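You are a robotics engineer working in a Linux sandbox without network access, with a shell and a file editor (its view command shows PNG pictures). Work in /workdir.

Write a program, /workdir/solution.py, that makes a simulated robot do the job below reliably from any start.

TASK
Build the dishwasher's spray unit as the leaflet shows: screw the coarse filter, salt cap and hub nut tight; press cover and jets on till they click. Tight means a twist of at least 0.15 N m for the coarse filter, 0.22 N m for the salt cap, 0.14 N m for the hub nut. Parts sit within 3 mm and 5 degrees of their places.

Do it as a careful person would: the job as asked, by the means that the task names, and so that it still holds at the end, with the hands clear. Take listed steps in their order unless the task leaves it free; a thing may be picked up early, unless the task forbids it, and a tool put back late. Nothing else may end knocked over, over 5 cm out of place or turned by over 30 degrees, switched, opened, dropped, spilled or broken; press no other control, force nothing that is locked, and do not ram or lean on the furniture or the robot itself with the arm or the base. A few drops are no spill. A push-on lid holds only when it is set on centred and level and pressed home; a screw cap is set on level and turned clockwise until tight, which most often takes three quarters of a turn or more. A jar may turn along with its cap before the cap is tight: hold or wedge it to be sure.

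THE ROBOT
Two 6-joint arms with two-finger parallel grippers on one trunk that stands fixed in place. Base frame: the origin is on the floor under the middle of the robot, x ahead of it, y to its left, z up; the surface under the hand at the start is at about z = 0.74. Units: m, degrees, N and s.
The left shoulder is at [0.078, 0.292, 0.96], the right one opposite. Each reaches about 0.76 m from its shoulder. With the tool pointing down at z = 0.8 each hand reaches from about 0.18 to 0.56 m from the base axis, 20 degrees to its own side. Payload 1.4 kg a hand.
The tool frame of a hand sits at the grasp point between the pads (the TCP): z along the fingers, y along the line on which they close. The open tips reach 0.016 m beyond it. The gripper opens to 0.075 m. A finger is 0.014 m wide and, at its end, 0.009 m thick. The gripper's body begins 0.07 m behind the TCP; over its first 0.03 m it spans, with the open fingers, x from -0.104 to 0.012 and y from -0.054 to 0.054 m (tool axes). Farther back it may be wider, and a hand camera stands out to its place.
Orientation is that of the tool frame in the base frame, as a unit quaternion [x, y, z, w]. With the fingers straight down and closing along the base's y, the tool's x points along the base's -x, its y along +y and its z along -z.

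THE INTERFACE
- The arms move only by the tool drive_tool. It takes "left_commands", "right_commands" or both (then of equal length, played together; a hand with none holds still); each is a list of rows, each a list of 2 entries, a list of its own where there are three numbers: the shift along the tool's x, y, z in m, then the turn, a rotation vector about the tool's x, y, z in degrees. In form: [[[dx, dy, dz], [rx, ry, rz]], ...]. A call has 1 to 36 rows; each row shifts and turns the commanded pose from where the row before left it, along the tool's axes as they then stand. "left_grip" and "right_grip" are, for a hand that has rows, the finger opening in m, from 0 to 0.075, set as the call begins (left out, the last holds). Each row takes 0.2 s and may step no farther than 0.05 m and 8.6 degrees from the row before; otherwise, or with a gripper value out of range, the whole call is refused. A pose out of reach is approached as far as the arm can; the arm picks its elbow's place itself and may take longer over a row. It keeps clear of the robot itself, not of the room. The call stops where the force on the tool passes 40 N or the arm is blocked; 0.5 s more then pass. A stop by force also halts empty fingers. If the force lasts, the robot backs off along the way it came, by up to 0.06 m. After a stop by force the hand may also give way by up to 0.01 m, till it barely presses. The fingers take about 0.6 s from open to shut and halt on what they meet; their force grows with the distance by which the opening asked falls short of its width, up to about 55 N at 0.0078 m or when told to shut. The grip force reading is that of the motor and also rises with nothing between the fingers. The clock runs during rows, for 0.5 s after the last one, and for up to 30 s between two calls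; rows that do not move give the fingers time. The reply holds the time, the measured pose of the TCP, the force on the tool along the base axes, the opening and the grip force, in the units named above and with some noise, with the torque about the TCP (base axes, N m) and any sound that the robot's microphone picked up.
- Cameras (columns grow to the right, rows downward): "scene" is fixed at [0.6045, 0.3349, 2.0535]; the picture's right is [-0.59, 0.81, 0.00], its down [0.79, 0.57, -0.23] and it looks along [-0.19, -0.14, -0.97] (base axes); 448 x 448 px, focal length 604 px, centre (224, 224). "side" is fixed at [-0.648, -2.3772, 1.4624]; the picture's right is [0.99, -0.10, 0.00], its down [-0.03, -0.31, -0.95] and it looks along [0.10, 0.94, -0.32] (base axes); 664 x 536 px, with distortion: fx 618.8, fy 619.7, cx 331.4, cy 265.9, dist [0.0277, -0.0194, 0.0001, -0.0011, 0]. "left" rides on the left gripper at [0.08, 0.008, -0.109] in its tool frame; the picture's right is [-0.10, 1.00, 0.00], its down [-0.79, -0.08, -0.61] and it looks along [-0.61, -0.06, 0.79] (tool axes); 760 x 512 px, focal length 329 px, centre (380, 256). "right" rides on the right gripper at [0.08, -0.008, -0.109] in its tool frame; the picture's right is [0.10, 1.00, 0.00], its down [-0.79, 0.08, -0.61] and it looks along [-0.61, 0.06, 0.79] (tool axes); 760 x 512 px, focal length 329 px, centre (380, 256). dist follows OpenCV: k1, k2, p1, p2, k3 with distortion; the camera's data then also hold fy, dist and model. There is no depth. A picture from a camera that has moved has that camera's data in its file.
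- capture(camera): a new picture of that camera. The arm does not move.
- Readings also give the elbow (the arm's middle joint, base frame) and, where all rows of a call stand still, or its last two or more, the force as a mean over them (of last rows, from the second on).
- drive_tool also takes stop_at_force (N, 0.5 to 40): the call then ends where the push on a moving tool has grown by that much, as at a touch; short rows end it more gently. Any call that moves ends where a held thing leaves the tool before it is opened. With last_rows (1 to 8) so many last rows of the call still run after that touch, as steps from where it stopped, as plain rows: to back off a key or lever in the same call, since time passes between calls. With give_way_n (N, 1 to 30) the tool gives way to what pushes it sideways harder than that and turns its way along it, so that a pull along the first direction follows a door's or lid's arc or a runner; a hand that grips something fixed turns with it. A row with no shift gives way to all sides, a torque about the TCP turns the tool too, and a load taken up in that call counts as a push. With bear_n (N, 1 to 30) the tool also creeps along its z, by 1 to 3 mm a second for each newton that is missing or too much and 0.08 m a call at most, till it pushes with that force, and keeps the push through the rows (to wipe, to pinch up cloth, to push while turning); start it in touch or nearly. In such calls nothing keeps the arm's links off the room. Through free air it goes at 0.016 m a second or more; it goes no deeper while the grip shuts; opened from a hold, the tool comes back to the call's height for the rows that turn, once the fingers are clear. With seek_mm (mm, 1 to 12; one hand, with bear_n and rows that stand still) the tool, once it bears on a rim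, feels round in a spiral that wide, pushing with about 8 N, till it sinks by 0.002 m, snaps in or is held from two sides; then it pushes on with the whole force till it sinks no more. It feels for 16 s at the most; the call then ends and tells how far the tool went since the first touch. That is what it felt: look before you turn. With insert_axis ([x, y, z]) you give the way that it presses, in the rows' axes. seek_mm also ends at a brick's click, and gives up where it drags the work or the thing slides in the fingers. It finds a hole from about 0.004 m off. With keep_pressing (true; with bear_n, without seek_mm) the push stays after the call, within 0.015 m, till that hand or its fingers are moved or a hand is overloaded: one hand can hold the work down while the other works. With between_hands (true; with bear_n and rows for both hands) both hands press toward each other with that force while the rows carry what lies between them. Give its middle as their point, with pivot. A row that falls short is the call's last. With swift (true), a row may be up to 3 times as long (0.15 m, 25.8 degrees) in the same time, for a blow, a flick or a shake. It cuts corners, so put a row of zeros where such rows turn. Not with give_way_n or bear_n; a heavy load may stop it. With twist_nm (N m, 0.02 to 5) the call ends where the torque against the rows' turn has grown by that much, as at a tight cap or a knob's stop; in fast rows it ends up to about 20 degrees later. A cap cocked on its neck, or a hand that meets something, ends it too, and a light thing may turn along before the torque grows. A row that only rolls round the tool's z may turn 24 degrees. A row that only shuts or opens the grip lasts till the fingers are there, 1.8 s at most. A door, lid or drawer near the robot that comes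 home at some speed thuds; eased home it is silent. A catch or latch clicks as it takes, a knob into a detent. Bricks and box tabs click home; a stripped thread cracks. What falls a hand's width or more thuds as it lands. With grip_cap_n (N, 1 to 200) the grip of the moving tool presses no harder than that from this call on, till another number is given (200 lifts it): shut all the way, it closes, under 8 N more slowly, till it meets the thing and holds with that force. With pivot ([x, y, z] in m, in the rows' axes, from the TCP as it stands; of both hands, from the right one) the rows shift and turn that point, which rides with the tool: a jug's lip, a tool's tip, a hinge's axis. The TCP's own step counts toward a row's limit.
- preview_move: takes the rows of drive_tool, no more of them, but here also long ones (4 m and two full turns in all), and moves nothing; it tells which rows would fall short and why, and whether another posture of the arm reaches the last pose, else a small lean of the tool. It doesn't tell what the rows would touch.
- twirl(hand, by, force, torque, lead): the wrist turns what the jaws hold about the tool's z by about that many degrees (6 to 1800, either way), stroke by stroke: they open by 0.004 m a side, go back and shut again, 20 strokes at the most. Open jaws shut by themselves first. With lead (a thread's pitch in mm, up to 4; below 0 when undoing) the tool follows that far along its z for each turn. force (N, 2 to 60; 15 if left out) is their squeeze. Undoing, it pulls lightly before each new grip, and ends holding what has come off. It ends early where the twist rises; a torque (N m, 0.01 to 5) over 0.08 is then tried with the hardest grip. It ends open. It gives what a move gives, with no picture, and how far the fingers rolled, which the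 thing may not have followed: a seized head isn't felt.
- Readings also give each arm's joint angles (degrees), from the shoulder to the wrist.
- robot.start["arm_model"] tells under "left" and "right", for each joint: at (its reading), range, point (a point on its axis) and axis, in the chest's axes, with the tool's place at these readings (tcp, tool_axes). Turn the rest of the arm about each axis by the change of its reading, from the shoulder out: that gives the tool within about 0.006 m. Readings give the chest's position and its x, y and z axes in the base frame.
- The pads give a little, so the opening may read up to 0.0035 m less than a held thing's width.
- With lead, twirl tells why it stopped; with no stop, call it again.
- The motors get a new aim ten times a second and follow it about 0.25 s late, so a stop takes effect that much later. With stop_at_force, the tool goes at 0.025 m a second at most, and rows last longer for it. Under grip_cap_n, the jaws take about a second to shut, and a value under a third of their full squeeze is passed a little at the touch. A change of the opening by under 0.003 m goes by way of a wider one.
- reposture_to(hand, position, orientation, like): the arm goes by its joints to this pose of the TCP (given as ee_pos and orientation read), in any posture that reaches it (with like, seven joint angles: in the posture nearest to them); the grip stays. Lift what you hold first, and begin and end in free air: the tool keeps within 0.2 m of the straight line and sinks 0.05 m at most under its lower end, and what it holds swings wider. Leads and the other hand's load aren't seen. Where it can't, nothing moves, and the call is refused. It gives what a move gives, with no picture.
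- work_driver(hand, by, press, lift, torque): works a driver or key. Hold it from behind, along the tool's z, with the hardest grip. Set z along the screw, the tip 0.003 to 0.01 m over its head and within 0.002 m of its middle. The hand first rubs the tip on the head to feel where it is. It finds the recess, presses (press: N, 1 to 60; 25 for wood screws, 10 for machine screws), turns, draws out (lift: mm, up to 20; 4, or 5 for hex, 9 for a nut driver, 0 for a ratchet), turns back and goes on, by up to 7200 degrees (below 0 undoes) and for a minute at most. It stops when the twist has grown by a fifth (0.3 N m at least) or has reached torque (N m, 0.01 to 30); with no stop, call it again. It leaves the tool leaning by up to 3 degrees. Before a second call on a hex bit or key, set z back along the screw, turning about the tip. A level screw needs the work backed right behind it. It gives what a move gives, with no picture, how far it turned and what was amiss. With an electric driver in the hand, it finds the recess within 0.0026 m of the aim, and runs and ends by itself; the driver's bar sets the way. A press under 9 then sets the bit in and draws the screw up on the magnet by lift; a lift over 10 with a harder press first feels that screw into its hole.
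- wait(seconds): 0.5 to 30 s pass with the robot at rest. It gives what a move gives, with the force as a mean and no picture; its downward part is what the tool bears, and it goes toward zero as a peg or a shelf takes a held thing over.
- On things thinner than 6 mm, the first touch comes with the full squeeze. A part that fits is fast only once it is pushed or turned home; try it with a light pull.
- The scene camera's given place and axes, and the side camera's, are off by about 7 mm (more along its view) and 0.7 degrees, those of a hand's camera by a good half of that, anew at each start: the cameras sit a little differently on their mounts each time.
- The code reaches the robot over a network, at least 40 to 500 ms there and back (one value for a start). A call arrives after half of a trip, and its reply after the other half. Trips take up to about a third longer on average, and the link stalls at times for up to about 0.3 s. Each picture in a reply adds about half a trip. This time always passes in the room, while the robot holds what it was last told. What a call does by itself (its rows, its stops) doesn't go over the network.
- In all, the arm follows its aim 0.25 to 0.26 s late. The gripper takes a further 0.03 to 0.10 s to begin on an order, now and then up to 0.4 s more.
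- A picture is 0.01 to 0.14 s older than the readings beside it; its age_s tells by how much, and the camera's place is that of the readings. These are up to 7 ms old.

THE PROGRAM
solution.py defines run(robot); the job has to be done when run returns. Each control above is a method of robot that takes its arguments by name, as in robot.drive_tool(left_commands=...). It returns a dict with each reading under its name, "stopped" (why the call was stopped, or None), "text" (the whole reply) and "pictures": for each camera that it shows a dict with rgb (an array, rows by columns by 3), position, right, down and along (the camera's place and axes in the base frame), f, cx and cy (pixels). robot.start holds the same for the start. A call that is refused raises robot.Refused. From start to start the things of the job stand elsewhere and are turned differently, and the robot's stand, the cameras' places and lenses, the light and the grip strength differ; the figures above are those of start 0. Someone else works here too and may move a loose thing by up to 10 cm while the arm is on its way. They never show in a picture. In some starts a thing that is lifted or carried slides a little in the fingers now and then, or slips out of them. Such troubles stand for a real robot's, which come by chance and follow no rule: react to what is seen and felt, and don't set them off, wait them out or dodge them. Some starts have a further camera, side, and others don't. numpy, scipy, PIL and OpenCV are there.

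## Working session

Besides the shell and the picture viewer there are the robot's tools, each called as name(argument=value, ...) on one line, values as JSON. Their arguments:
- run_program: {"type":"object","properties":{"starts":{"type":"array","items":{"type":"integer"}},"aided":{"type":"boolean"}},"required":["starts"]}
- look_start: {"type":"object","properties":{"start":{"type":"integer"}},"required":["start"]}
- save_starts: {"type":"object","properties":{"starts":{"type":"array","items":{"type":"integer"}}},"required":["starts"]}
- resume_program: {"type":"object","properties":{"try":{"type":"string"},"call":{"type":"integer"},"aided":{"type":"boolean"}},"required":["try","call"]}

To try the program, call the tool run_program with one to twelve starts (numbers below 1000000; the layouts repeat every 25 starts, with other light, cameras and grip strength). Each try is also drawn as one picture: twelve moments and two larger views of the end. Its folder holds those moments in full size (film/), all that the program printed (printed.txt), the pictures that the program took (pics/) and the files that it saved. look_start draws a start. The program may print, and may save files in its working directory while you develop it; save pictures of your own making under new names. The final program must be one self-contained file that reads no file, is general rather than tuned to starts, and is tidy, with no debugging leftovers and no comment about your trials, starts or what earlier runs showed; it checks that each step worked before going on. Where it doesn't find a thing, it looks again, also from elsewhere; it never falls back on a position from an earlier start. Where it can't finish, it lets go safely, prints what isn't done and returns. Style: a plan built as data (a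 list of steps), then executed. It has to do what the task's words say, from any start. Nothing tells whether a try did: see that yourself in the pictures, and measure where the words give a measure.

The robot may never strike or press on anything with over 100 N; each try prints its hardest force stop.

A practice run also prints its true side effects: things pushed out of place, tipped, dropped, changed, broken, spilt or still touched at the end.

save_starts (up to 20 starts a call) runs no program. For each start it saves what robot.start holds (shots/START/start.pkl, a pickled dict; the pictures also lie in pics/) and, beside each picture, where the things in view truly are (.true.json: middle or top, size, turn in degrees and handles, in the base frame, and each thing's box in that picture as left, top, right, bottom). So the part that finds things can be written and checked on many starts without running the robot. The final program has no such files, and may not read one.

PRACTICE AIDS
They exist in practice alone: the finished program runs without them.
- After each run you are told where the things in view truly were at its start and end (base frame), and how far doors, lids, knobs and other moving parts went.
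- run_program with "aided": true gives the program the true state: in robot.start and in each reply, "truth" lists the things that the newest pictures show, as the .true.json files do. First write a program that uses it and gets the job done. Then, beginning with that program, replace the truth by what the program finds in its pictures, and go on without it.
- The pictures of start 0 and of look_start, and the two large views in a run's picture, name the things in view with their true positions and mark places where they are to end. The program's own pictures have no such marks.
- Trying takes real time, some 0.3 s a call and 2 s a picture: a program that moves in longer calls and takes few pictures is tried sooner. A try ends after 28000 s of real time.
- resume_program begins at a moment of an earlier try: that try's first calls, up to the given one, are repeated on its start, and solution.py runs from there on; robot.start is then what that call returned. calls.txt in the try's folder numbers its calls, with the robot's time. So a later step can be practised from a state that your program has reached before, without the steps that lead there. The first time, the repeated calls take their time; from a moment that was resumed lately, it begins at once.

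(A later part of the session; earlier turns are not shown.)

```bash
cd /workdir; cat src/mount.py
```

```text
# ---------------------------------------------------------------- the plan

@dataclass(frozen=True)
class Step:
    """A part goes on a base, at a point of it. The heights are those of the part's foot in the base's frame."""
    action: str          # lay, press or screw a part; else the name of a method of the job
    part: str = ""
    xy: tuple = (0, 0)
    clear: float = 0.0   # above this nothing is in its way
    entry: float = 0.0   # here it meets the close fit
    seat: float = 0.0    # here it is home
    slack: float = 0.0   # it is surely in the fit when it is no higher than this over its seat
    yaws: tuple = ()
    torque: float = 0.0
    pitch: float = 0.0
    base: str = "tub"
    needed: bool = True  # False if the job can go on without it

    def __str__(self):
        return f"{self.action.replace('_', ' ')} {self.part or self.base}"


PLAN = [
    Step("look_over", base="the bench"),
    Step("lay", "drain valve", DRAIN, FLOOR, FLOOR, 0.041, 0.006),
    Step("press", "pump cover", DRAIN, 0.063, 0.063, 0.055, 0.006),
    Step("lay", "mesh plate", (0, 0.050), POST_TOP, SHOULDER, DECK, 0.0035, yaws=(-90,)),
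    Step("make_room", base="on the bench", needed=False),
    Step("lay", "fine filter", SUMP, 0.079, 0.079, 0.020, 0.012),
    Step("screw", "coarse filter", SUMP, 0.086, 0.086, 0.0455, 0.007, torque=0.15, pitch=0.004),
    Step("lay", "salt seal", NECK, NECK_TOP, NECK_TOP, DECK, 0.012),
    Step("screw", "salt cap", NECK, NECK_TOP, NECK_TOP, 0.080, 0.011, torque=0.22, pitch=0.003),
    Step("lay", "bearing washer", (0, 0), POST_TOP, POST_TOP, SHOULDER, 0.010),
    Step("lay", "spray arm", (0, 0), POST_TOP, POST_TOP, 0.104, 0.008, yaws=(90, -90)),
    Step("screw", "hub nut", (0, 0), POST_TOP, POST_TOP, 0.120, 0.013, torque=0.14, pitch=0.002),
    Step("align", base="spray arm"),
    *(Step("press", jet, (end * peg, 0), PEG_TOP, PEG_TOP, BLADE_TOP, 0.003, base="spray arm")
      for jet, peg, ends in zip(("orange jet", "white jet"), PEGS, ((1, -1), (-1, 1))) for end in ends),
    Step("align", base="spray arm"),
    Step("check", base="spray arm"),
    Step("align", base="spray arm")]   # putting a jet back turns the spray arm again
MOUNTS = [step for step in PLAN if step.part]


# ---------------------------------------------------------------- mounting

PATIENCE = 8   # mishaps in one step


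class Job(Hands):
    """Carries out the steps of the plan."""

    def __init__(self, robot):
        super().__init__(robot)
        self.placed = {}   # the part that sits in each step's fit

    def base(self, step):
        """The shape and pose of what a step's part goes on."""
        if step.base == "tub":
            return TUB, pose()
        earlier = next(other for other in MOUNTS if other.part == step.base)
        return KINDS[step.base].shape, self.placed[earlier].pose if earlier in self.placed else self.seats(earlier)[0]

    def seats(self, step):
        turns = pose(rotation=turn(Z, np.array(step.yaws, float))) if step.yaws else YAWS
        return self.base(step)[1] @ pose((*step.xy, step.seat)) @ turns

    def around(self, step, part):
        """The things that will stand around a part when its step has come."""
        earlier = [other for other in MOUNTS[:MOUNTS.index(step)] if other.part != step.part and other not in self.placed]
        gone = [other for before in earlier for other in self.scene.named(before.part)]
        return self.scene.things(part, *gone) + [(KINDS[other.part].shape, self.seats(other)[0]) for other in earlier]

    def mounts(self, step, part, seats=None, helper=NO_CARRY):
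        """The ways in which a hand can hold a part to mount it, the best first; the helper is what the other hand does meanwhile."""
        seats, things = shifted(self.seats(step) if seats is None else seats, 0.003 * Z), self.around(step, part)
        things += [(HAND, helper.source @ helper.hold)] if helper.arm else []
        swings = (0,) if not step.pitch else (195,) if part.kind.period else (195, 150, 110, 70)
        carries = holds([arm for arm in self.arms if arm is not helper.arm], [grip for grip in part.kind.grips if grip.mounts],
                        (0, 10, 20) if step.pitch else (0, 10, -10, 20, 34, 43), swings, 1 / 55)
        return cheapest(carries, lambda carry: leaving(carry, part, seats, step.clear - step.seat + 0.012, things), 40)

    def steadying(self, step, arm):
        """The best way for a hand to hold the spray arm at the end opposite a step's peg."""
        grips = [Grip(width, 0.003, ACROSS, (-np.sign(step.xy[0]) * x, 0), risk=risk, spare=0.018) for x, width, risk in ((0.13, 0.027, 0), (0.105, 0.0315, 2))]
        things = self.scene.things(self.scene.blade) + [(Shape(tubes=[(*self.seats(step)[0, :2, 3], 0, 0.09, 0.19, 0.5)]), pose())]
        return (cheapest(holds([arm], grips, TILTS), lambda carry: taking(carry, self.scene.blade, things)) or [NO_CARRY])[0]

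    def pair(self, step, part):
        """The spray arm spins and rocks under a jet unless it is held. Turns it to where one hand can do that, and returns how."""
        now, least, best = heading(self.scene.blade.pose), NEVER, (0, NO_CARRY)
        for change, arm in product((0, 180, 90, -90, 45, -45, 135, -135), self.arms):
            if least > 14 * bool(change):
                self.spin(now + change)
                helper = self.steadying(step, arm)
                cost = 8 * bool(change) + helper.cost + (self.mounts(step, part, helper=helper) or [NO_CARRY])[0].cost
                least, best = (cost, (change, helper)) if cost < least else (least, best)
        self.spin(now)
        note("pair", "%.1f" % least, best[0], best[1].arm and best[1].arm.hand)
        if best[0]:
            self.turn_blade(now + best[0], 360, 8)
        return best[1]

    def steady(self, step, arm):
        """Takes hold of the spray arm for a jet."""
        for _ in range(3):
            carry, before = self.steadying(step, arm), heading(self.scene.blade.pose)
            if carry.arm:
                self.hover(self.scene.blade, carry)
                seen = self.refit(self.picture(arm, self.look(arm)), step, self.obstacles(arm))
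                if seen is not None and abs(wrap(heading(self.scene.blade.pose) - before)) < 6:
                    return self.close_on(self.scene.blade, seen, carry)
        raise Failure("the spray arm cannot be held")

    def spin(self, degrees):
        """Notes that the spray arm, with the jets on it, now points that way."""
        change = pose(rotation=turn(Z, degrees - heading(self.scene.blade.pose)))
        for step, part in self.placed.items():
            if "spray arm" in (step.part, step.base):
                part.pose = change @ part.pose

    def look_over(self, _):
        self.survey(self.scene.parts, self.calibrate())

    def make_room(self, _):
        """Moves each part now that would be hard to take by the time of its step."""
        cup = self.scene.named(CUP)[0]
        self.survey([part for part in self.scene.parts if part.loose])
        for part in (part for part in self.scene.parts if part.pose is not None):
            self.stand_up(part)
        for step in {step.part: step for step in MOUNTS if step not in self.placed}.values():
            for part in (part for part in self.scene.named(step.part) if part.pose is not None):
                later = self.around(step, part)
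                then = ease_of(self.arms, part, later)
                now = ease_of(self.arms, part, self.scene.things(part)) if then > 12 else then

                def uses():
                    return rakings(self.arms, cup, part, self.scene.things(part, cup), self.around(step, part))
                if now > 22 and part.kind.radius < 0.02 and cup.pose is not None and uses():
                    self.rake(cup, part, uses)
                elif now < then - 4:
                    fetch = relay(part, fetches_of(self.arms, part, self.scene.things(part)), self.mounts(step, part), self.scene.things(part), later)
                    if fetch.arm:
                        self.pick(part, fetch)
                        self.lay_aside(fetch.arm, fetch.target)

    def refit(self, picture, step, others):
        """The pose of a step's base as this picture shows it, or None. Keeps track of the spray arm, which spins freely."""
        shape, at = self.base(step)
        doubt, others = spread(1, (0.3, 0.3, 0.2 if shape is TUB else 2)), [thing for thing in others if thing[0] is not shape]
        fit = picture.fit(shape, at, doubt, others, reach=4)
        if shape is not TUB and not fit.good(0.75, 26):
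            starts = at @ pose(rotation=turn(Z, np.arange(-90, 90, 1.5)))
            start = max(starts, key=lambda at: picture.sweep(shape, at, 3, others)[0] * min(len(picture.edges(shape, at, others)[0]), 80))
            fit = picture.fit(shape, start, doubt, others, reach=4)
        note("base %.2f %d" % (fit.share, fit.count), mm(fit.pose, at))
        if not fit.good(0.7, 40) and not fit.good(0.8, 26):
            return at if shape is TUB else None
        if shape is not TUB:
            self.spin(heading(fit.pose))
        return fit.pose

    def present(self, arm, step, spot, helper):
        """Brings the held part to just over a spot of its base, by what the camera shows of both. Returns its seat."""
        for _ in range(3):
            over = shifted(self.base(step)[1] @ spot, (step.clear - step.seat + 0.012) * Z)
            self.travel(arm, over @ arm.hold)
            if helper and not helper.part:
                self.steady(step, helper)
            picture = self.check_hold(arm)
            base = self.refit(picture, step, self.obstacles(arm) + [(arm.part.kind.shape, arm.held)])
            if base is not None and np.linalg.norm((base @ spot - arm.held)[:2, 3]) < 0.012:
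                break
        else:
            raise Failure("its place is not to be seen")
        snap("over", picture, [(arm.part.kind.shape, arm.held), (self.base(step)[0], base)], 1, (130, 30, 630, 380))
        seat = base @ spot
        for height, tolerance in (step.clear, 0.002), (step.entry, 0.0004):
            arm.approach(shifted(seat, (height - step.seat + 0.0025) * Z) @ arm.hold, 0.005, 8, tolerance)
        note("presented", mm(arm.held, seat))
        return seat

    def feel(self, arm, goal):
        """Bears lightly toward a pose a little way down, and circles till the hand sinks to it. Returns whether it has."""
        arm.go(goal, 0.003)
        for radius in 0.001, 0.0015, 0.002, 0.003, None:
            short = arm.tool[2, 3] - goal[2, 3]
            note("felt", radius, mm(arm.tool, goal), arm.force)
            if short < 0.0025 or not radius:
                return short < 0.0025
            circle = turned(turn(Z, np.arange(0, 721, 45.0)), radius * X)
            arm.follow(arm.aim(shifted(goal, np.vstack([circle, 0 * X]) + short * Z)))

    def lower(self, arm, step, seat):
        """Lowers the held part into its fit. Returns whether it went in."""
        def gap():
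            return arm.held[2, 3] - seat[2, 3]
        depth = step.entry - step.seat
        if depth > step.slack + 0.005 and not self.feel(arm, shifted(seat, (depth - 0.006) * Z) @ arm.hold):
            return False
        for force in 8, 12, 12, 12:
            before = gap()
            arm.push(max(before, 0), force)
            note("lowered", force, said(arm.reply), mm(arm.held, seat), arm.force)
            self.check_grip(arm)
            if gap() < (0.002 if step.action == "lay" else step.slack) or before - gap() < 0.001 and gap() < step.slack:
                return True
            if before - gap() < 0.001 and not self.feel(arm, shifted(seat, (gap() - 0.006) * Z) @ arm.hold):
                break
        return gap() < step.slack

    def press(self, arm):
        """Presses the held part on till it clicks."""
        for force in 15, 20, 25, 30:
            if not clicked(arm.sounds):
                arm.push(0.004, force)
                note("pressed", force, said(arm.reply), arm.force)
        return clicked(arm.sounds)

    def stroke(self, arm, degrees, pace, bear=0.0, **options):
        """Turns the held part clockwise, with the command that much lower. Returns how far, and whether it was stopped."""
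        before, angles = heading(arm.tool), np.linspace(0, degrees, int(abs(degrees) / pace) + 2)[1:]
        tools = pose(arm.held[:3, 3], turn(Z, -angles)) @ pose(-arm.held[:3, 3]) @ arm.tool
        stopped = arm.follow(arm.aim(shifted(tools, -np.minimum(0.002 * np.arange(1, len(angles) + 1), bear)[:, None] * Z)), **options)
        self.check_grip(arm)
        return (before - heading(arm.tool) + 20) % 360 - 20, bool(stopped)

    def regrip(self, arm, degrees, foot):
        """Lets go of a part on its thread and takes it again with the hand turned back."""
        arm.relax()
        held, lift = pose(foot, turn(Z, heading(arm.held))), 0.016 * bool(arm.part.kind.period) * Z
        arm.call([STILL], arm.grip.opening)
        ways = shifted(held, lift) @ pose(rotation=turn(Z, degrees * eased(degrees, 8)[:, 0])) @ arm.hold
        arm.go(shifted(held, lift) @ arm.hold, 0.008)
        arm.follow(arm.aim(ways))
        if lift.any():
            arm.settle(ways[-1], 0.001, 4)
            arm.go(shifted(ways[-1], -lift), 0.005, stop_at_force=8)
        arm.settle(shifted(ways[-1], -lift), 0.001, 4)
        arm.call([STILL], 0)
        self.check_grip(arm)

    def screw(self, arm, step, seat, swing):
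        """Runs the held part down its thread in long strokes, and goes on in small steps till the twist is well over the one asked."""
        period, rise = arm.part.kind.period, np.clip(arm.held[2, 3] - seat[2, 3], 0, step.slack)
        done, total, snug, twists = 0.0, 0.0, False, []
        arm.call([STILL], 0, grip_cap_n=200)
        for _ in range(150):
            if done > swing - 12:
                self.regrip(arm, period or done, seat[:3, 3] + max(0.001, rise - step.pitch * total / 360) * Z)
                done -= period or done
                note("regripped", arm.width, mm(arm.held, seat))
            if snug:
                went = self.stroke(arm, 2, 1.1)[0]
                twists.append(arm.twist)
                snug = len(twists) < 4 or max(twists[-2:]) > 0.13
            else:
                went, snug = self.stroke(arm, swing - done, 6, 0.005, twist_nm=0.12)
                snug, twists = snug or arm.twist > 0.2, []
            done, total = done + went, total + went
            note("turned %.0f" % total, snug, mm(arm.held, seat)[:3], arm.force, arm.reply[arm.hand + "_moment"], arm.sounds)
            if len(twists) > 1 and min(twists[-2:]) > step.torque + 0.17:
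                return
            if total > 360 * (step.slack / step.pitch + 1):
                break
        raise Failure("it does not get tight")

    def sighted(self, picture, step, part):
        """Where a picture shows a part that was put in its fit, or None."""
        seat = inverse(self.base(step)[1]) @ part.pose
        base = self.refit(picture, step, self.obstacles(self.busy))
        if base is None:
            return None
        doubt = spread((2, 2, 4 if step.pitch else 2), (1, 1, 3 * bool(part.kind.period)))
        fit = picture.fit(part.kind.shape, base @ seat, doubt, self.scene.things(part), reach=12 if step.pitch else 6)
        note("mounted %.2f %d" % (fit.share, fit.count), mm(fit.pose, base @ seat))
        snap("done", picture, [(part.kind.shape, fit.pose), (self.base(step)[0], base)], 1, (130, 30, 630, 380))
        return self.base(step)[1] @ inverse(base) @ fit.pose if fit.good(0.45) else None

    def inspect(self, step):
        """Whether a step's part sits home, and where it is. If it shows from none of four sides, it is taken for lost."""
        part, last, all_round = self.placed[step], None, range(0, 360, 15)
        for arm, yaws, distance in (self.busy, (), 0), (self.busy, all_round, 0.13), (self.busy, range(-60, 61, 15), 0.1), (self.other(self.busy), all_round, 0.13):
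            if yaws:
                view = self.facing(arm, part.pose[:3, 3], distance, yaws, part)
                if view is None:
                    continue
                self.travel(arm, view)
            found = self.sighted(self.picture(arm, self.look(arm)), step, part)
            if found is not None and found[2, 3] < part.pose[2, 3] + 0.004:
                return True, found
            last = last if found is None else found
        if last is None:
            part.pose, part.loose, part.upset = None, True, True
            del self.placed[step]
            raise Failure("it has not stayed in its place")
        return False, last

    def take(self, step):
        """Fetches a part for a step. Returns the carry, and the hand that is to help, if any."""
        parts = [part for part in self.scene.named(step.part) if part.loose]
        self.survey(parts)
        parts = [part for part in parts if part.pose is not None]
        if not parts:
            raise Missing("it is nowhere to be seen")
        part = min(parts, key=lambda part: np.linalg.norm(part.pose[:3, 3] - self.seats(step)[0, :3, 3]))
        self.stand_up(part)
        helper = NO_CARRY if step.base == "tub" else self.pair(step, part)
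        return self.fetch(part, lambda: self.mounts(step, part, helper=helper)), helper.arm

    def retake(self, step, found):
        """Grips a part again that was found partly in its fit. Returns the carry."""
        part = self.placed[step]
        seat, xy = part.pose, (part.pose if step.pitch else found)[:2, 3]
        carries = self.mounts(step, part, pose(seat[None, :3, 3], turn(Z, heading(found))) if part.kind.period else None)
        if not carries:
            raise Failure("no hand can take it again")
        part.pose = pose((*xy, found[2, 3]), carries[0].target[:3, :3])
        try:
            self.hover(part, carries[0])
            self.close_on(part, part.pose, carries[0])
        finally:
            part.pose = seat
        return carries[0]

    def insert(self, step, carry, helper=None):
        """Lowers the held part into its fit, and presses it home if it is to click. Returns its seat."""
        arm, spot = carry.arm, inverse(self.base(step)[1]) @ shifted(carry.target, -0.003 * Z)
        for _ in range(3):
            depth = self.base(step)[1][2, 3] + step.clear - arm.held[2, 3]
            if depth > -0.01 and np.linalg.norm((self.base(step)[1] @ spot - arm.held)[:2, 3]) < 0.015:
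                arm.go(shifted(arm.tool, (depth + 0.016) * Z), 0.005)
            seat = self.present(arm, step, spot, helper)
            arm.sounds.clear()
            if self.lower(arm, step, seat) and (step.action != "press" or self.press(arm)):
                self.placed[step], arm.part.pose = arm.part, pose(apply(self.base(step)[1], (*step.xy, step.seat)), turn(Z, heading(seat)))
                return seat
        arm.part.upset = True
        arm.part.shunned += (seat @ carry.hold,)
        raise Failure("it does not go home")

    def mount(self, step):
        """Puts a step's part in its place, or goes on with one that is partly there."""
        if step not in self.placed:
            carry, helper = self.take(step)
            seat = self.insert(step, carry, helper)
        else:
            home, found = self.inspect(step)
            if home and not step.pitch:
                return
            carry, seat = self.retake(step, found), self.placed[step].pose
            if not step.pitch:
                self.placed.pop(step).pose = None
                self.insert(step, carry)
        try:
            if step.pitch:
                self.screw(carry.arm, step, seat, carry.swing)
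        finally:
            if step.pitch:
                self.placed[step].pose[:3, :3] = turn(Z, heading(carry.arm.held))
            for arm in carry.arm, self.other(carry.arm):
                if arm.part:
                    self.release(arm)
        self.busy = carry.arm
        if not self.inspect(step)[0]:
            raise Failure("it does not sit home")

    def turn_blade(self, goal, period, tolerance):
        """Turns the spray arm on its post, by its hub, till it points that way."""
        blade = self.scene.blade
        for _ in range(8):
            before, things = heading(blade.pose), self.scene.things(blade)
            swing = np.clip(wrap(before - goal, period), -95, 95)
            carries = cheapest(holds(self.arms, blade.kind.grips[:1], (0, 10, 20), (swing,)), lambda carry: leaving(carry, blade, blade.pose[None], 0.05, things))
            if not carries:
                break
            arm = carries[0].arm
            self.hover(blade, carries[0])
            if self.refit(self.picture(arm, self.look(arm)), PLAN[-1], self.scene.things()) is None:
                continue
            error = wrap(heading(blade.pose) - goal, period)
            note("align", error)
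            if abs(error) < tolerance:
                return
            if abs(wrap(heading(blade.pose) - before)) < 10:
                swing += wrap(heading(blade.pose) - before)
                self.close_on(blade, blade.pose, carries[0])
                self.stroke(arm, swing, 3)
                arm.settle(pose(blade.pose[:3, 3], turn(Z, heading(blade.pose) - swing)) @ arm.hold, 0.0005, 4)
                self.spin(heading(arm.held))
                self.release(arm)
        raise Failure("the spray arm cannot be turned")

    def align(self, _):
        self.turn_blade(90, 180, 1.5)

    def check(self, step):
        """Looks again at all that was put on a base, and puts back what has come off since."""
        for earlier in reversed(MOUNTS):
            if earlier.base == step.base:
                self.mount(earlier)

    def recover(self, arm):
        """Frees a hand after a mishap."""
        arm.relax()
        part = arm.part
        if part in self.placed.values():
            self.release(arm)
        elif part and arm.gripping:
            arm.go(shifted(arm.tool, 0.06 * Z), 0.008, stop_at_force=15)
            self.put_down(arm)
        elif part:
            part.pose, part.loose, part.upset, arm.part = None, True, True, None
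        if arm.tool[2, 3] < 0.15:
            arm.go(arm.tool @ pose(-0.04 * Z), 0.01, stop_at_force=15)

    def do(self, step):
        """Carries out a step, and tries again after a mishap."""
        patience = PATIENCE
        while patience > 0:
            try:
                for arm in self.arms if patience < PATIENCE else ():
                    self.recover(arm)
                if patience == PATIENCE - 3:
                    self.look_afresh()
                return self.mount(step) if step.part else getattr(self, step.action)(step)
            except Exception as mishap:
                note("FAILURE", step, mishap, "" if isinstance(mishap, Failure) else __import__("traceback").format_exc())
                print(f"Mishap at '{step}': {mishap}.")
                patience -= 3 if isinstance(mishap, Missing) else 1
        if step.needed:
            raise Failure(f"Gave up at '{step}'.")

    def withdraw(self):
        """Sets down whatever the hands still hold and takes them clear of the work."""
        for action, arm in product((self.recover, lambda arm: self.park(arm, -35)), self.arms):
            try:
                action(arm)
            except Exception as mishap:
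                print(f"The {arm.hand} hand could not withdraw: {mishap}.")


def clicked(sounds):
    """Whether the last thing heard of a catch was that it took."""
    return [sound for sound in sounds if sound in ("snap", "click", "pop")][-1:] in (["snap"], ["click"])
```

```bash
cd /workdir; cat src/skills.py
```

```text
# ---------------------------------------------------------------- choosing how to carry a part

@dataclass
class Carry:
    """One arm takes a part from where it lies (turned as in source) to a target, holding it so."""
    cost: float
    arm: Arm
    grip: Grip
    hold: np.ndarray
    bite: np.ndarray = None   # how the fingers first meet the part
    swing: float = 0          # by how much the hand can turn it at the target
    source: np.ndarray = None
    target: np.ndarray = None


NO_CARRY = Carry(NEVER, None, None, None)


def holds(arms, grips, tilts, swings=(0,), stiffness=0.0):
    """All ways to hold a part, the plainest first."""
    found = [Carry(max(abs(tilt) / 5, stiffness * tilt ** 2) + grip.risk + (swings[0] - swing) / 40,
                   arm, grip, hold_for(grip, yaw, tilt), hold_for(grip, yaw, tilt, grip.roll), swing)
             for grip in grips for tilt in tilts for yaw in grip.yaws or (0,) for swing in swings for arm in arms]
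    return sorted(found, key=lambda carry: carry.cost)


def taking(carry, part, things):
    """The carry with the best way to pick the part up from among the other things."""
    sources = part.pose[None] if carry.grip.yaws else part.pose @ YAWS
    costs = pick_costs(carry.arm, part.kind, sources, carry.grip, carry.bite, things + [(part.kind.shape, part.pose)])
    costs += part.shuns(sources @ carry.bite)
    return replace(carry, cost=carry.cost + costs.min(), source=sources[costs.argmin()])


def leaving(carry, part, targets, rise, things):
    """The carry with the best of these places to bring the part down on."""
    costs = place_costs(carry.arm, targets, carry.grip, carry.hold, rise, things, carry.swing) + part.shuns(targets @ carry.hold)
    return replace(carry, cost=carry.cost + costs.min(), target=targets[costs.argmin()])


def cheapest(carries, complete, count=1, most=NEVER):
    """The cheapest possible ones of some carries, given in the order of their own cost, once each is completed."""
    found = []
    for carry in carries:
        if carry.cost > (found[count - 1].cost if len(found) >= count else most):
            break
        found = sorted(found + [done for done in [complete(carry)] if done.cost < most], key=lambda done: done.cost)
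    return found[:count]


def ease_of(arms, part, things):
    """The cost of the best way to pick a part up at all."""
    return (cheapest(holds(arms, part.kind.fetch_grips, TILTS), lambda carry: taking(carry, part, things)) or [NO_CARRY])[0].cost


def fetches_of(arms, part, things):
    """The best ways to pick a part up with each hand at each tilt, since a tilted hand reaches farther."""
    groups = [holds([arm], part.kind.fetch_grips, (tilt,)) for arm in arms for tilt in TILTS]
    found = [cheapest(group, lambda carry: taking(carry, part, things), 3 if part.kind.period else 1, 120) for group in groups]
    return sorted(sum(found, []), key=lambda carry: carry.cost)


def relay(part, fetches, mounts, things, later):
    """The best of the fetches, with a free place on the bench from which one of the mounts can take the part among the later things."""
    nearest = BENCH_EDGE + min(part.kind.radius, 0.03) + 0.012
    spots = pose(np.stack(np.meshgrid(np.arange(nearest, 0.26, 0.02), np.arange(-0.36, 0.37, 0.02), 0), -1).reshape(-1, 3))
    places = spots[:, None] @ YAWS[::2 if part.kind.radius > 0.05 else 3]

    def clearance(places):
        turns = np.swapaxes(places, 0, 1)[:None if part.kind.radius > 0.05 else 1]
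        return np.transpose([gaps(alike, part.kind.spheres, things, -1).min(1) for alike in turns])
    room = clearance(places)
    places, room = places[room.max(1) > 0.007], room[room.max(1) > 0.007]
    if not len(places):
        return NO_CARRY
    roofed = clearance(shifted(places, 0.07 * Z)) < 0.004
    crowding = 5 * (1 - room / 0.04) + 1500 * np.maximum(0.012 - room, 0) + 12 * roofed + NEVER * (room < 0.007)
    best = NO_CARRY
    varied = {(mount.arm, round(heading(mount.hold)) % 360, mount.hold[2, 2] > -0.9): mount for mount in reversed(mounts)}
    mounts = [(mount, strain(mount.arm, places @ mount.hold)) for mount in sorted(varied.values(), key=lambda mount: mount.cost)]
    for fetch, (mount, strains) in product(fetches, mounts):
        def total(leave, take, crowding):
            leave, take = (costs.reshape(len(crowding), -1) for costs in (leave, take))
            return fetch.cost + mount.cost + crowding + leave + (take if mount.grip.yaws else take.min(1, keepdims=True))
        if fetch.cost + mount.cost > best.cost - 2:
            continue
        bounds = total(strain(fetch.arm, places @ fetch.hold), strains, crowding).min(1)
        for rows in np.array_split(np.argsort(bounds), len(bounds) // 8 + 1):
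            if bounds[rows[0]] > best.cost - 4:
                break
            near = places[rows].reshape(-1, 4, 4)
            costs = total(place_costs(fetch.arm, near, fetch.grip, fetch.hold, 0.04, things),
                          pick_costs(mount.arm, part.kind, near, mount.grip, mount.hold, later), crowding[rows])
            if costs.min() < best.cost:
                best = replace(fetch, cost=costs.min(), target=near[costs.argmin()])
    return best


def choose(arms, part, mounts, things, fresh):
    """How to bring a part to one of the mounts, or else to a place from where that is easier. Also whether it is the former."""
    if not mounts:
        raise Failure("no hand can reach its place")
    direct = (cheapest(mounts, lambda carry: taking(carry, part, things)) or [NO_CARRY])[0]
    if direct.cost < mounts[0].cost + 8:
        return direct, True
    fetches = fetches_of(arms, part, things)
    fetch = relay(part, fetches, mounts, things, things)
    if fresh and fetches and fetches[0].cost > 6 and min(direct.cost, fetch.cost) > mounts[0].cost + fetches[0].cost + 14:
        nearer = relay(part, fetches, holds(arms, part.kind.grips[:1], (0,)), things, things)
        fetch = nearer if nearer.cost + 10 < fetch.cost else fetch
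    if min(direct.cost, fetch.cost) >= NEVER:
        raise Failure("no hand can bring it to its place")
    return (direct, True) if direct.cost < fetch.cost + 4 else (fetch, False)


def raised(kind):
    """A fallen part's next posture toward upright, and its pose in that one's frame from which it sinks into it by itself."""
    upright, after = KINDS[kind.name], POSTURES[kind.name][POSTURES[kind.name].index(kind) - 1]
    length, _, height = np.ptp(after.shape.bounds, axis=0)
    return after, stance(upright, after.tipped + min(0.4 * np.degrees(np.arctan2(length, height)), 20)) @ inverse(stance(upright, kind.tipped))


def rightings(arms, part, things):
    """The ways to take a fallen part with the hand leaning one way, and set it down raised with the hand leaning the other."""
    (after, lean), grip, found = raised(part.kind), part.kind.grips[0], []
    angle = np.degrees(np.linalg.norm(rotvec(lean[:3, :3])))
    for arm, camera in product(arms, (46, 40, 34)):
        for hold in hold_for(grip, 180, camera), hold_for(grip, 0, camera - angle):
            carry = relay(Part(after), [Carry(0, arm, grip, lean @ hold)], holds(arms, after.grips[:1], (0,)), things, things)
            if carry.arm:
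                found.append(replace(carry, hold=hold, bite=hold, target=carry.target @ lean))
    return sorted(found, key=lambda carry: carry.cost)


def trailing(path, part):
    """Where a part stands after a cup has drawn it along these points."""
    return pose((path[-1] - (CUP_BORE - part.kind.radius) * unit(path[-1] - path[-2])) * (1, 1, 0))


def drawing(carry, stops, things):
    """The carry with the best poses for a round part along these points, turning a little from each to the next."""
    places = pose(stops[:, None], YAWS[::2, :3, :3])
    worst = cost_of(carry.arm, (places @ carry.hold).reshape(-1, 1, 4, 4), carry.grip.opening, things).reshape(len(stops), -1)
    ways = [[k] for k in range(worst.shape[1])]
    for before, costs in zip(worst, worst[1:]):
        options = np.array([np.roll(before, step) + 0.2 * abs(step) for step in (-1, 0, 1)])
        ways = [ways[(k + 1 - option) % len(ways)] + [k] for k, option in enumerate(options.argmin(0))]
        costs[:] = np.maximum(costs, options.min(0)) + 0.02 * costs
    return replace(carry, cost=carry.cost + worst[-1].min(), target=places[np.arange(len(stops)), ways[worst[-1].argmin()]])


def rakings(arms, cup, part, things, later):
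    """The ways to set a cup over a part and draw it out to where a hand can take it. Their targets are the cup's whole path."""
    play = CUP_BORE - part.kind.radius
    rim = np.c_[cup.kind.shape.edges[::3, :3] + SKIM * Z, np.zeros(len(cup.kind.shape.edges[::3]))]
    body = np.vstack([rim, (0, 0, 0.004, part.kind.radius)])
    ways = turned(YAWS[:, :3, :3], X)

    def room(points):
        clear = gaps(pose(points.reshape(-1, 3)), body, things, -1).min(1)
        return np.minimum(clear, points.reshape(-1, 3)[:, 0] - BENCH_EDGE - 0.012).reshape(points.shape[:-1])

    grid = np.stack(np.meshgrid(*[np.arange(-0.026, 0.0261, 0.001)] * 2, 0), -1).reshape(-1, 3)
    drops, starts = part.pose[:3, 3] + np.array([unit(grid) * np.minimum(np.linalg.norm(grid, axis=1), play - 0.0015)[:, None], grid])
    first = np.minimum(np.minimum(room(drops), room(starts)), 0.006) - 0.03 * np.linalg.norm(grid, axis=1)
    drops, starts, first = (values[np.argsort(-first)[:600:3]] for values in (drops, starts, first))
    bends = starts[:, None, None] + ways[::5, None] * np.arange(0.015, 0.26, 0.015)[:, None]
    least = np.minimum(np.minimum.accumulate(np.array([room(points) for points in bends]), 2), first[:, None, None])
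    way, length = np.nonzero(least.max(0) > 0.001)
    start = least.argmax(0)[way, length]
    ends = bends[start, way, length][:, None, None] + ways[::5, None] * np.array([[0.025], [0.05]])
    then = np.minimum(np.minimum.accumulate(room(ends), 2), least[start, way, length][:, None, None])
    bend, ends = np.nonzero(then > 0.001)[0], ends[then > 0.001]
    paths = np.stack([drops[start][bend], starts[start][bend], bends[start, way, length][bend], ends], 1)
    costs = 20 * np.linalg.norm(np.diff(paths, axis=1), axis=2).sum(1) - 600 * then[then > 0.001] - 100 * room(ends)
    tried, best = [], []
    for path in paths[np.argsort(costs)]:
        end = trailing(path, part)
        if len(tried) < 90 and all(np.linalg.norm(end[:3, 3] - other) > 0.015 for other in tried):
            tried.append(end[:3, 3])
            if cheapest(holds(arms, part.kind.grips, (0, -7, 14, -14, 21, 34)), lambda carry: taking(carry, Part(part.kind, end), later), most=10):
                drawn = np.linspace(path[1], path[2], int(np.linalg.norm(path[2] - path[1]) / 0.025) + 2)
                stops = np.vstack([path[0] + np.outer((0.11, 0.06, 0.015, 0), Z), drawn, path[3]]) + SKIM * Z
                most = best[0].cost - 3 if best else 40
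                best = cheapest(holds(arms, cup.kind.grips, TILTS), lambda carry: drawing(carry, stops, things), 8, most) or best
                if best and best[0].cost < 10:
                    break
    return best


# ---------------------------------------------------------------- gripping and setting down

SQUEEZE = 35   # N


class Hands(Workplace):
    """Gripping, carrying and setting down."""

    def hover(self, part, carry):
        """Brings the hand to just before a part, as wide open as there is room for."""
        tool = part.pose @ carry.bite @ pose(-HOVER * Z)
        roomy = gaps(tool[None], hand_spheres(OPEN), self.scene.things()).min() > 0.008
        self.travel(carry.arm, tool, OPEN if roomy else carry.grip.opening)

    def locate(self, part, carry):
        """Looks at a loose part and its neighbours from near by, and leaves the hand before it."""
        arm, view, before = carry.arm, None, part.pose
        if screened(part.pose @ carry.bite @ pose(-HOVER * Z) @ arm.mount(), part.kind, part.pose, self.scene.things(part)) > 0.25:
            view = self.facing(arm, part.pose[:3, 3], 0.13, range(0, 360, 15), part)
        self.hover(part, carry) if view is None else self.travel(arm, view)
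        picture = self.picture(arm, self.look(arm))
        fit = self.scene.recognise(picture, part, part.kind, before, 0.25)[0]
        if not fit:
            part.pose, part.upset = None, True
            fit = self.scene.search(picture, part)
        turns = bool(part.kind.period)
        if not fit or fit.kind is not part.kind or np.linalg.norm(difference(fit.pose, before) * (1, 1, 1, 0, 0, 0.015 * turns)) > 0.013:
            self.scene.place(part, fit)
            self.scene.update(picture)
            raise Failure("it is not where it was")
        part.pose = fit.pose if turns else pose(fit.pose[:3, 3], before[:3, :3])
        note("located", part.kind.name, mm(part.pose, before))
        snap("at", picture, [(part.kind.shape, part.pose)], 1, (130, 30, 630, 380))
        if view is not None:
            self.hover(part, carry)

    def close_on(self, part, at, carry):
        """Goes down along the fingers and grips a part that stands there."""
        arm, grip, goal = carry.arm, carry.grip, at @ carry.bite
        above = (part.kind.face - grip.height + 0.006) / -goal[2, 2]
        for back, pace, force, tolerance in (0.05, 0.012, 20, 0.0015), (above, 0.012, 15, 0.001), (0, 0.005, 10, 0.0006):
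            if not arm.approach(goal @ pose(-back * Z), pace, force, tolerance, grip.opening) and back < 0.05:
                note("blocked", back, mm(arm.tool, goal), mm(arm.tool), arm.force)
                raise Failure("the fingers met something beside it")
        note("down", mm(arm.tool, goal))
        arm.grip = grip
        arm.call([STILL], 0, grip_cap_n=SQUEEZE)
        note("shut", arm.width, arm.reply[arm.hand + "_gripper_force"], mm(arm.tool, goal))
        if not arm.gripping:
            arm.call([STILL], grip.opening)
            raise Failure("the fingers did not close on it")
        off = apply(inverse(arm.tool), apply(at, (*grip.xy, grip.height)))[1]
        arm.part, arm.hold = part, carry.hold @ inverse(goal) @ arm.tool @ pose(off * Y)

    def pick(self, part, carry):
        arm, part.pose = carry.arm, carry.source
        note("=====", part.kind.name, "%.1f" % carry.cost, arm.hand, carry.grip, "tilt %.0f" % np.degrees(np.arccos(-carry.hold[2, 2])), carry.swing, mm(carry.source), np.round(carry.target[..., :3, 3] * 1000))
        part.shunned += (part.pose @ carry.bite,)
        self.locate(part, carry)
        self.close_on(part, part.pose, carry)
        part.pose, part.loose = None, False
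        shift = sidestep(arm, hand_spheres(arm.width), self.load(arm), self.scene.things())
        if shift.any():
            arm.go(shifted(arm.tool, shift + 0.003 * Z), 0.006, stop_at_force=12)
        arm.go(shifted(arm.tool, 0.03 * Z), 0.008)
        note("lifted", arm.width, shift, said(arm.reply))
        self.check_grip(arm)

    def check_grip(self, arm):
        if not arm.gripping:
            raise Failure("it slipped from the fingers")

    def check_hold(self, arm):
        """Looks where the part sits in the fingers, also if it has slid. Returns the picture."""
        self.check_grip(arm)
        kind, picture = arm.part.kind, self.picture(arm, self.look(arm))
        near, far = (picture.fit(kind.shape, arm.held, reframed(spread(shift, turns), arm.tool[:3, :3]), reach=reach) for shift, turns, reach in (
            ((2, 0.6, 0.8), (0.5, 1, 1 * bool(kind.period)), 10), ((4, 1, 4), (1.5, 5, 3 * bool(kind.period)), 22)))
        fit = far if far.count > 1.15 * near.count + 2 else near
        note("in hand %.2f %d / %.2f %d" % (near.share, near.count, far.share, far.count), *(mm(inverse(arm.tool) @ f.pose, inverse(arm.hold)) for f in (near, far)))
        if fit.good(0.55):
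            arm.hold = inverse(fit.pose) @ arm.tool
        snap("held", picture, [(kind.shape, arm.held)], 1, (130, 30, 630, 380))
        return picture

    def release(self, arm):
        """Opens the fingers and draws them back."""
        arm.relax()
        arm.call([STILL], arm.grip.opening)
        arm.part = None
        arm.go(arm.tool @ pose(-0.02 * Z), 0.008)
        arm.go(shifted(arm.tool, 0.03 * Z), 0.015)

    def lay_aside(self, arm, target):
        part = arm.part
        self.travel(arm, shifted(target, 0.03 * Z) @ arm.hold)
        self.check_hold(arm)
        arm.go(shifted(target, 0.008 * Z) @ arm.hold, stop_at_force=12)
        for force in 6, 8, 10:
            height = arm.held[2, 3] - target[2, 3]
            stopped = arm.push(height, force)
            note("aside", said(arm.reply), mm(arm.held, target))
            if not stopped or not 0.002 < arm.held[2, 3] - target[2, 3] < height - 0.001:
                break
        self.check_grip(arm)
        part.pose, part.loose = pose(arm.held[:3, 3] * (1, 1, 0), turn(Z, heading(arm.held))), True
        self.release(arm)

    def put_down(self, arm):
        """Lays the held part on any free place of the bench."""
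        things = self.scene.things()
        for drop in 0, 0.003, 0.008:
            carry = Carry(0, arm, arm.grip, shifted(arm.hold, drop * Z))
            spot = relay(arm.part, [carry], [carry], things, things).target
            if spot is not None:
                return self.lay_aside(arm, spot)
        raise Failure("there is no free place for it")

    def fetch(self, part, uses):
        """Takes a part in hand for one of the carries that uses() lists, by way of other places on the bench if need be."""
        for moves in range(4):
            carry, direct = choose(self.arms, part, uses(), self.scene.things(part), not moves)
            self.pick(part, carry)
            if direct:
                return carry
            self.lay_aside(carry.arm, carry.target)
        raise Failure("no hand can bring it to its place")

    def stand_up(self, part):
        """Sets a fallen part on its foot again, a quarter turn at a time."""
        for _ in range(5):
            if part.kind.tipped:
                after, lean = raised(part.kind)
                ways = rightings(self.arms, part, self.scene.things(part))
                carry = self.fetch(part, lambda: ways)
                self.lay_aside(carry.arm, carry.target)
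                part.kind, part.pose = after, shifted(carry.target @ inverse(lean), (part.pose - carry.target)[:3, 3] * (1, 1, 0))
                self.examine(carry.arm, part)
        if part.kind.tipped:
            raise Failure("it does not stand up")

    def examine(self, arm, part):
        """Looks from above at how a part has come to rest."""
        view = self.facing(arm, part.pose[:3, 3], 0.09, range(0, 360, 15), part)
        if view is not None:
            self.travel(arm, view)
            self.scene.update(self.picture(arm, self.look(arm)))
            note("examined", part.kind.name, part.kind.tipped, part.pose is not None and mm(part.pose))
        self.survey([part])
        if part.pose is None:
            raise Missing("it is nowhere to be seen")

    def rake(self, cup, part, uses):
        """Sets the cup over a part that the fingers cannot get at, draws it out and puts the cup back."""
        carry = self.fetch(cup, uses)
        arm, path = carry.arm, carry.target[:, :3, 3]
        self.travel(arm, carry.target[0] @ arm.hold)
        self.check_hold(arm)
        for place in carry.target[1:]:
            goal = place @ arm.hold
            there = arm.approach(goal, 0.005, 10, 0.001)
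            note("rake", there, mm(place), mm(arm.tool, goal), arm.force)
            self.check_grip(arm)
            if not there:
                raise Failure("the cup is held up")
        part.pose = trailing(path, part)
        arm.go(shifted(arm.tool, -0.004 * unit(path[-1] - path[-2])))
        arm.go(shifted(arm.tool, 0.03 * Z), 0.006)
        self.put_down(arm)
```

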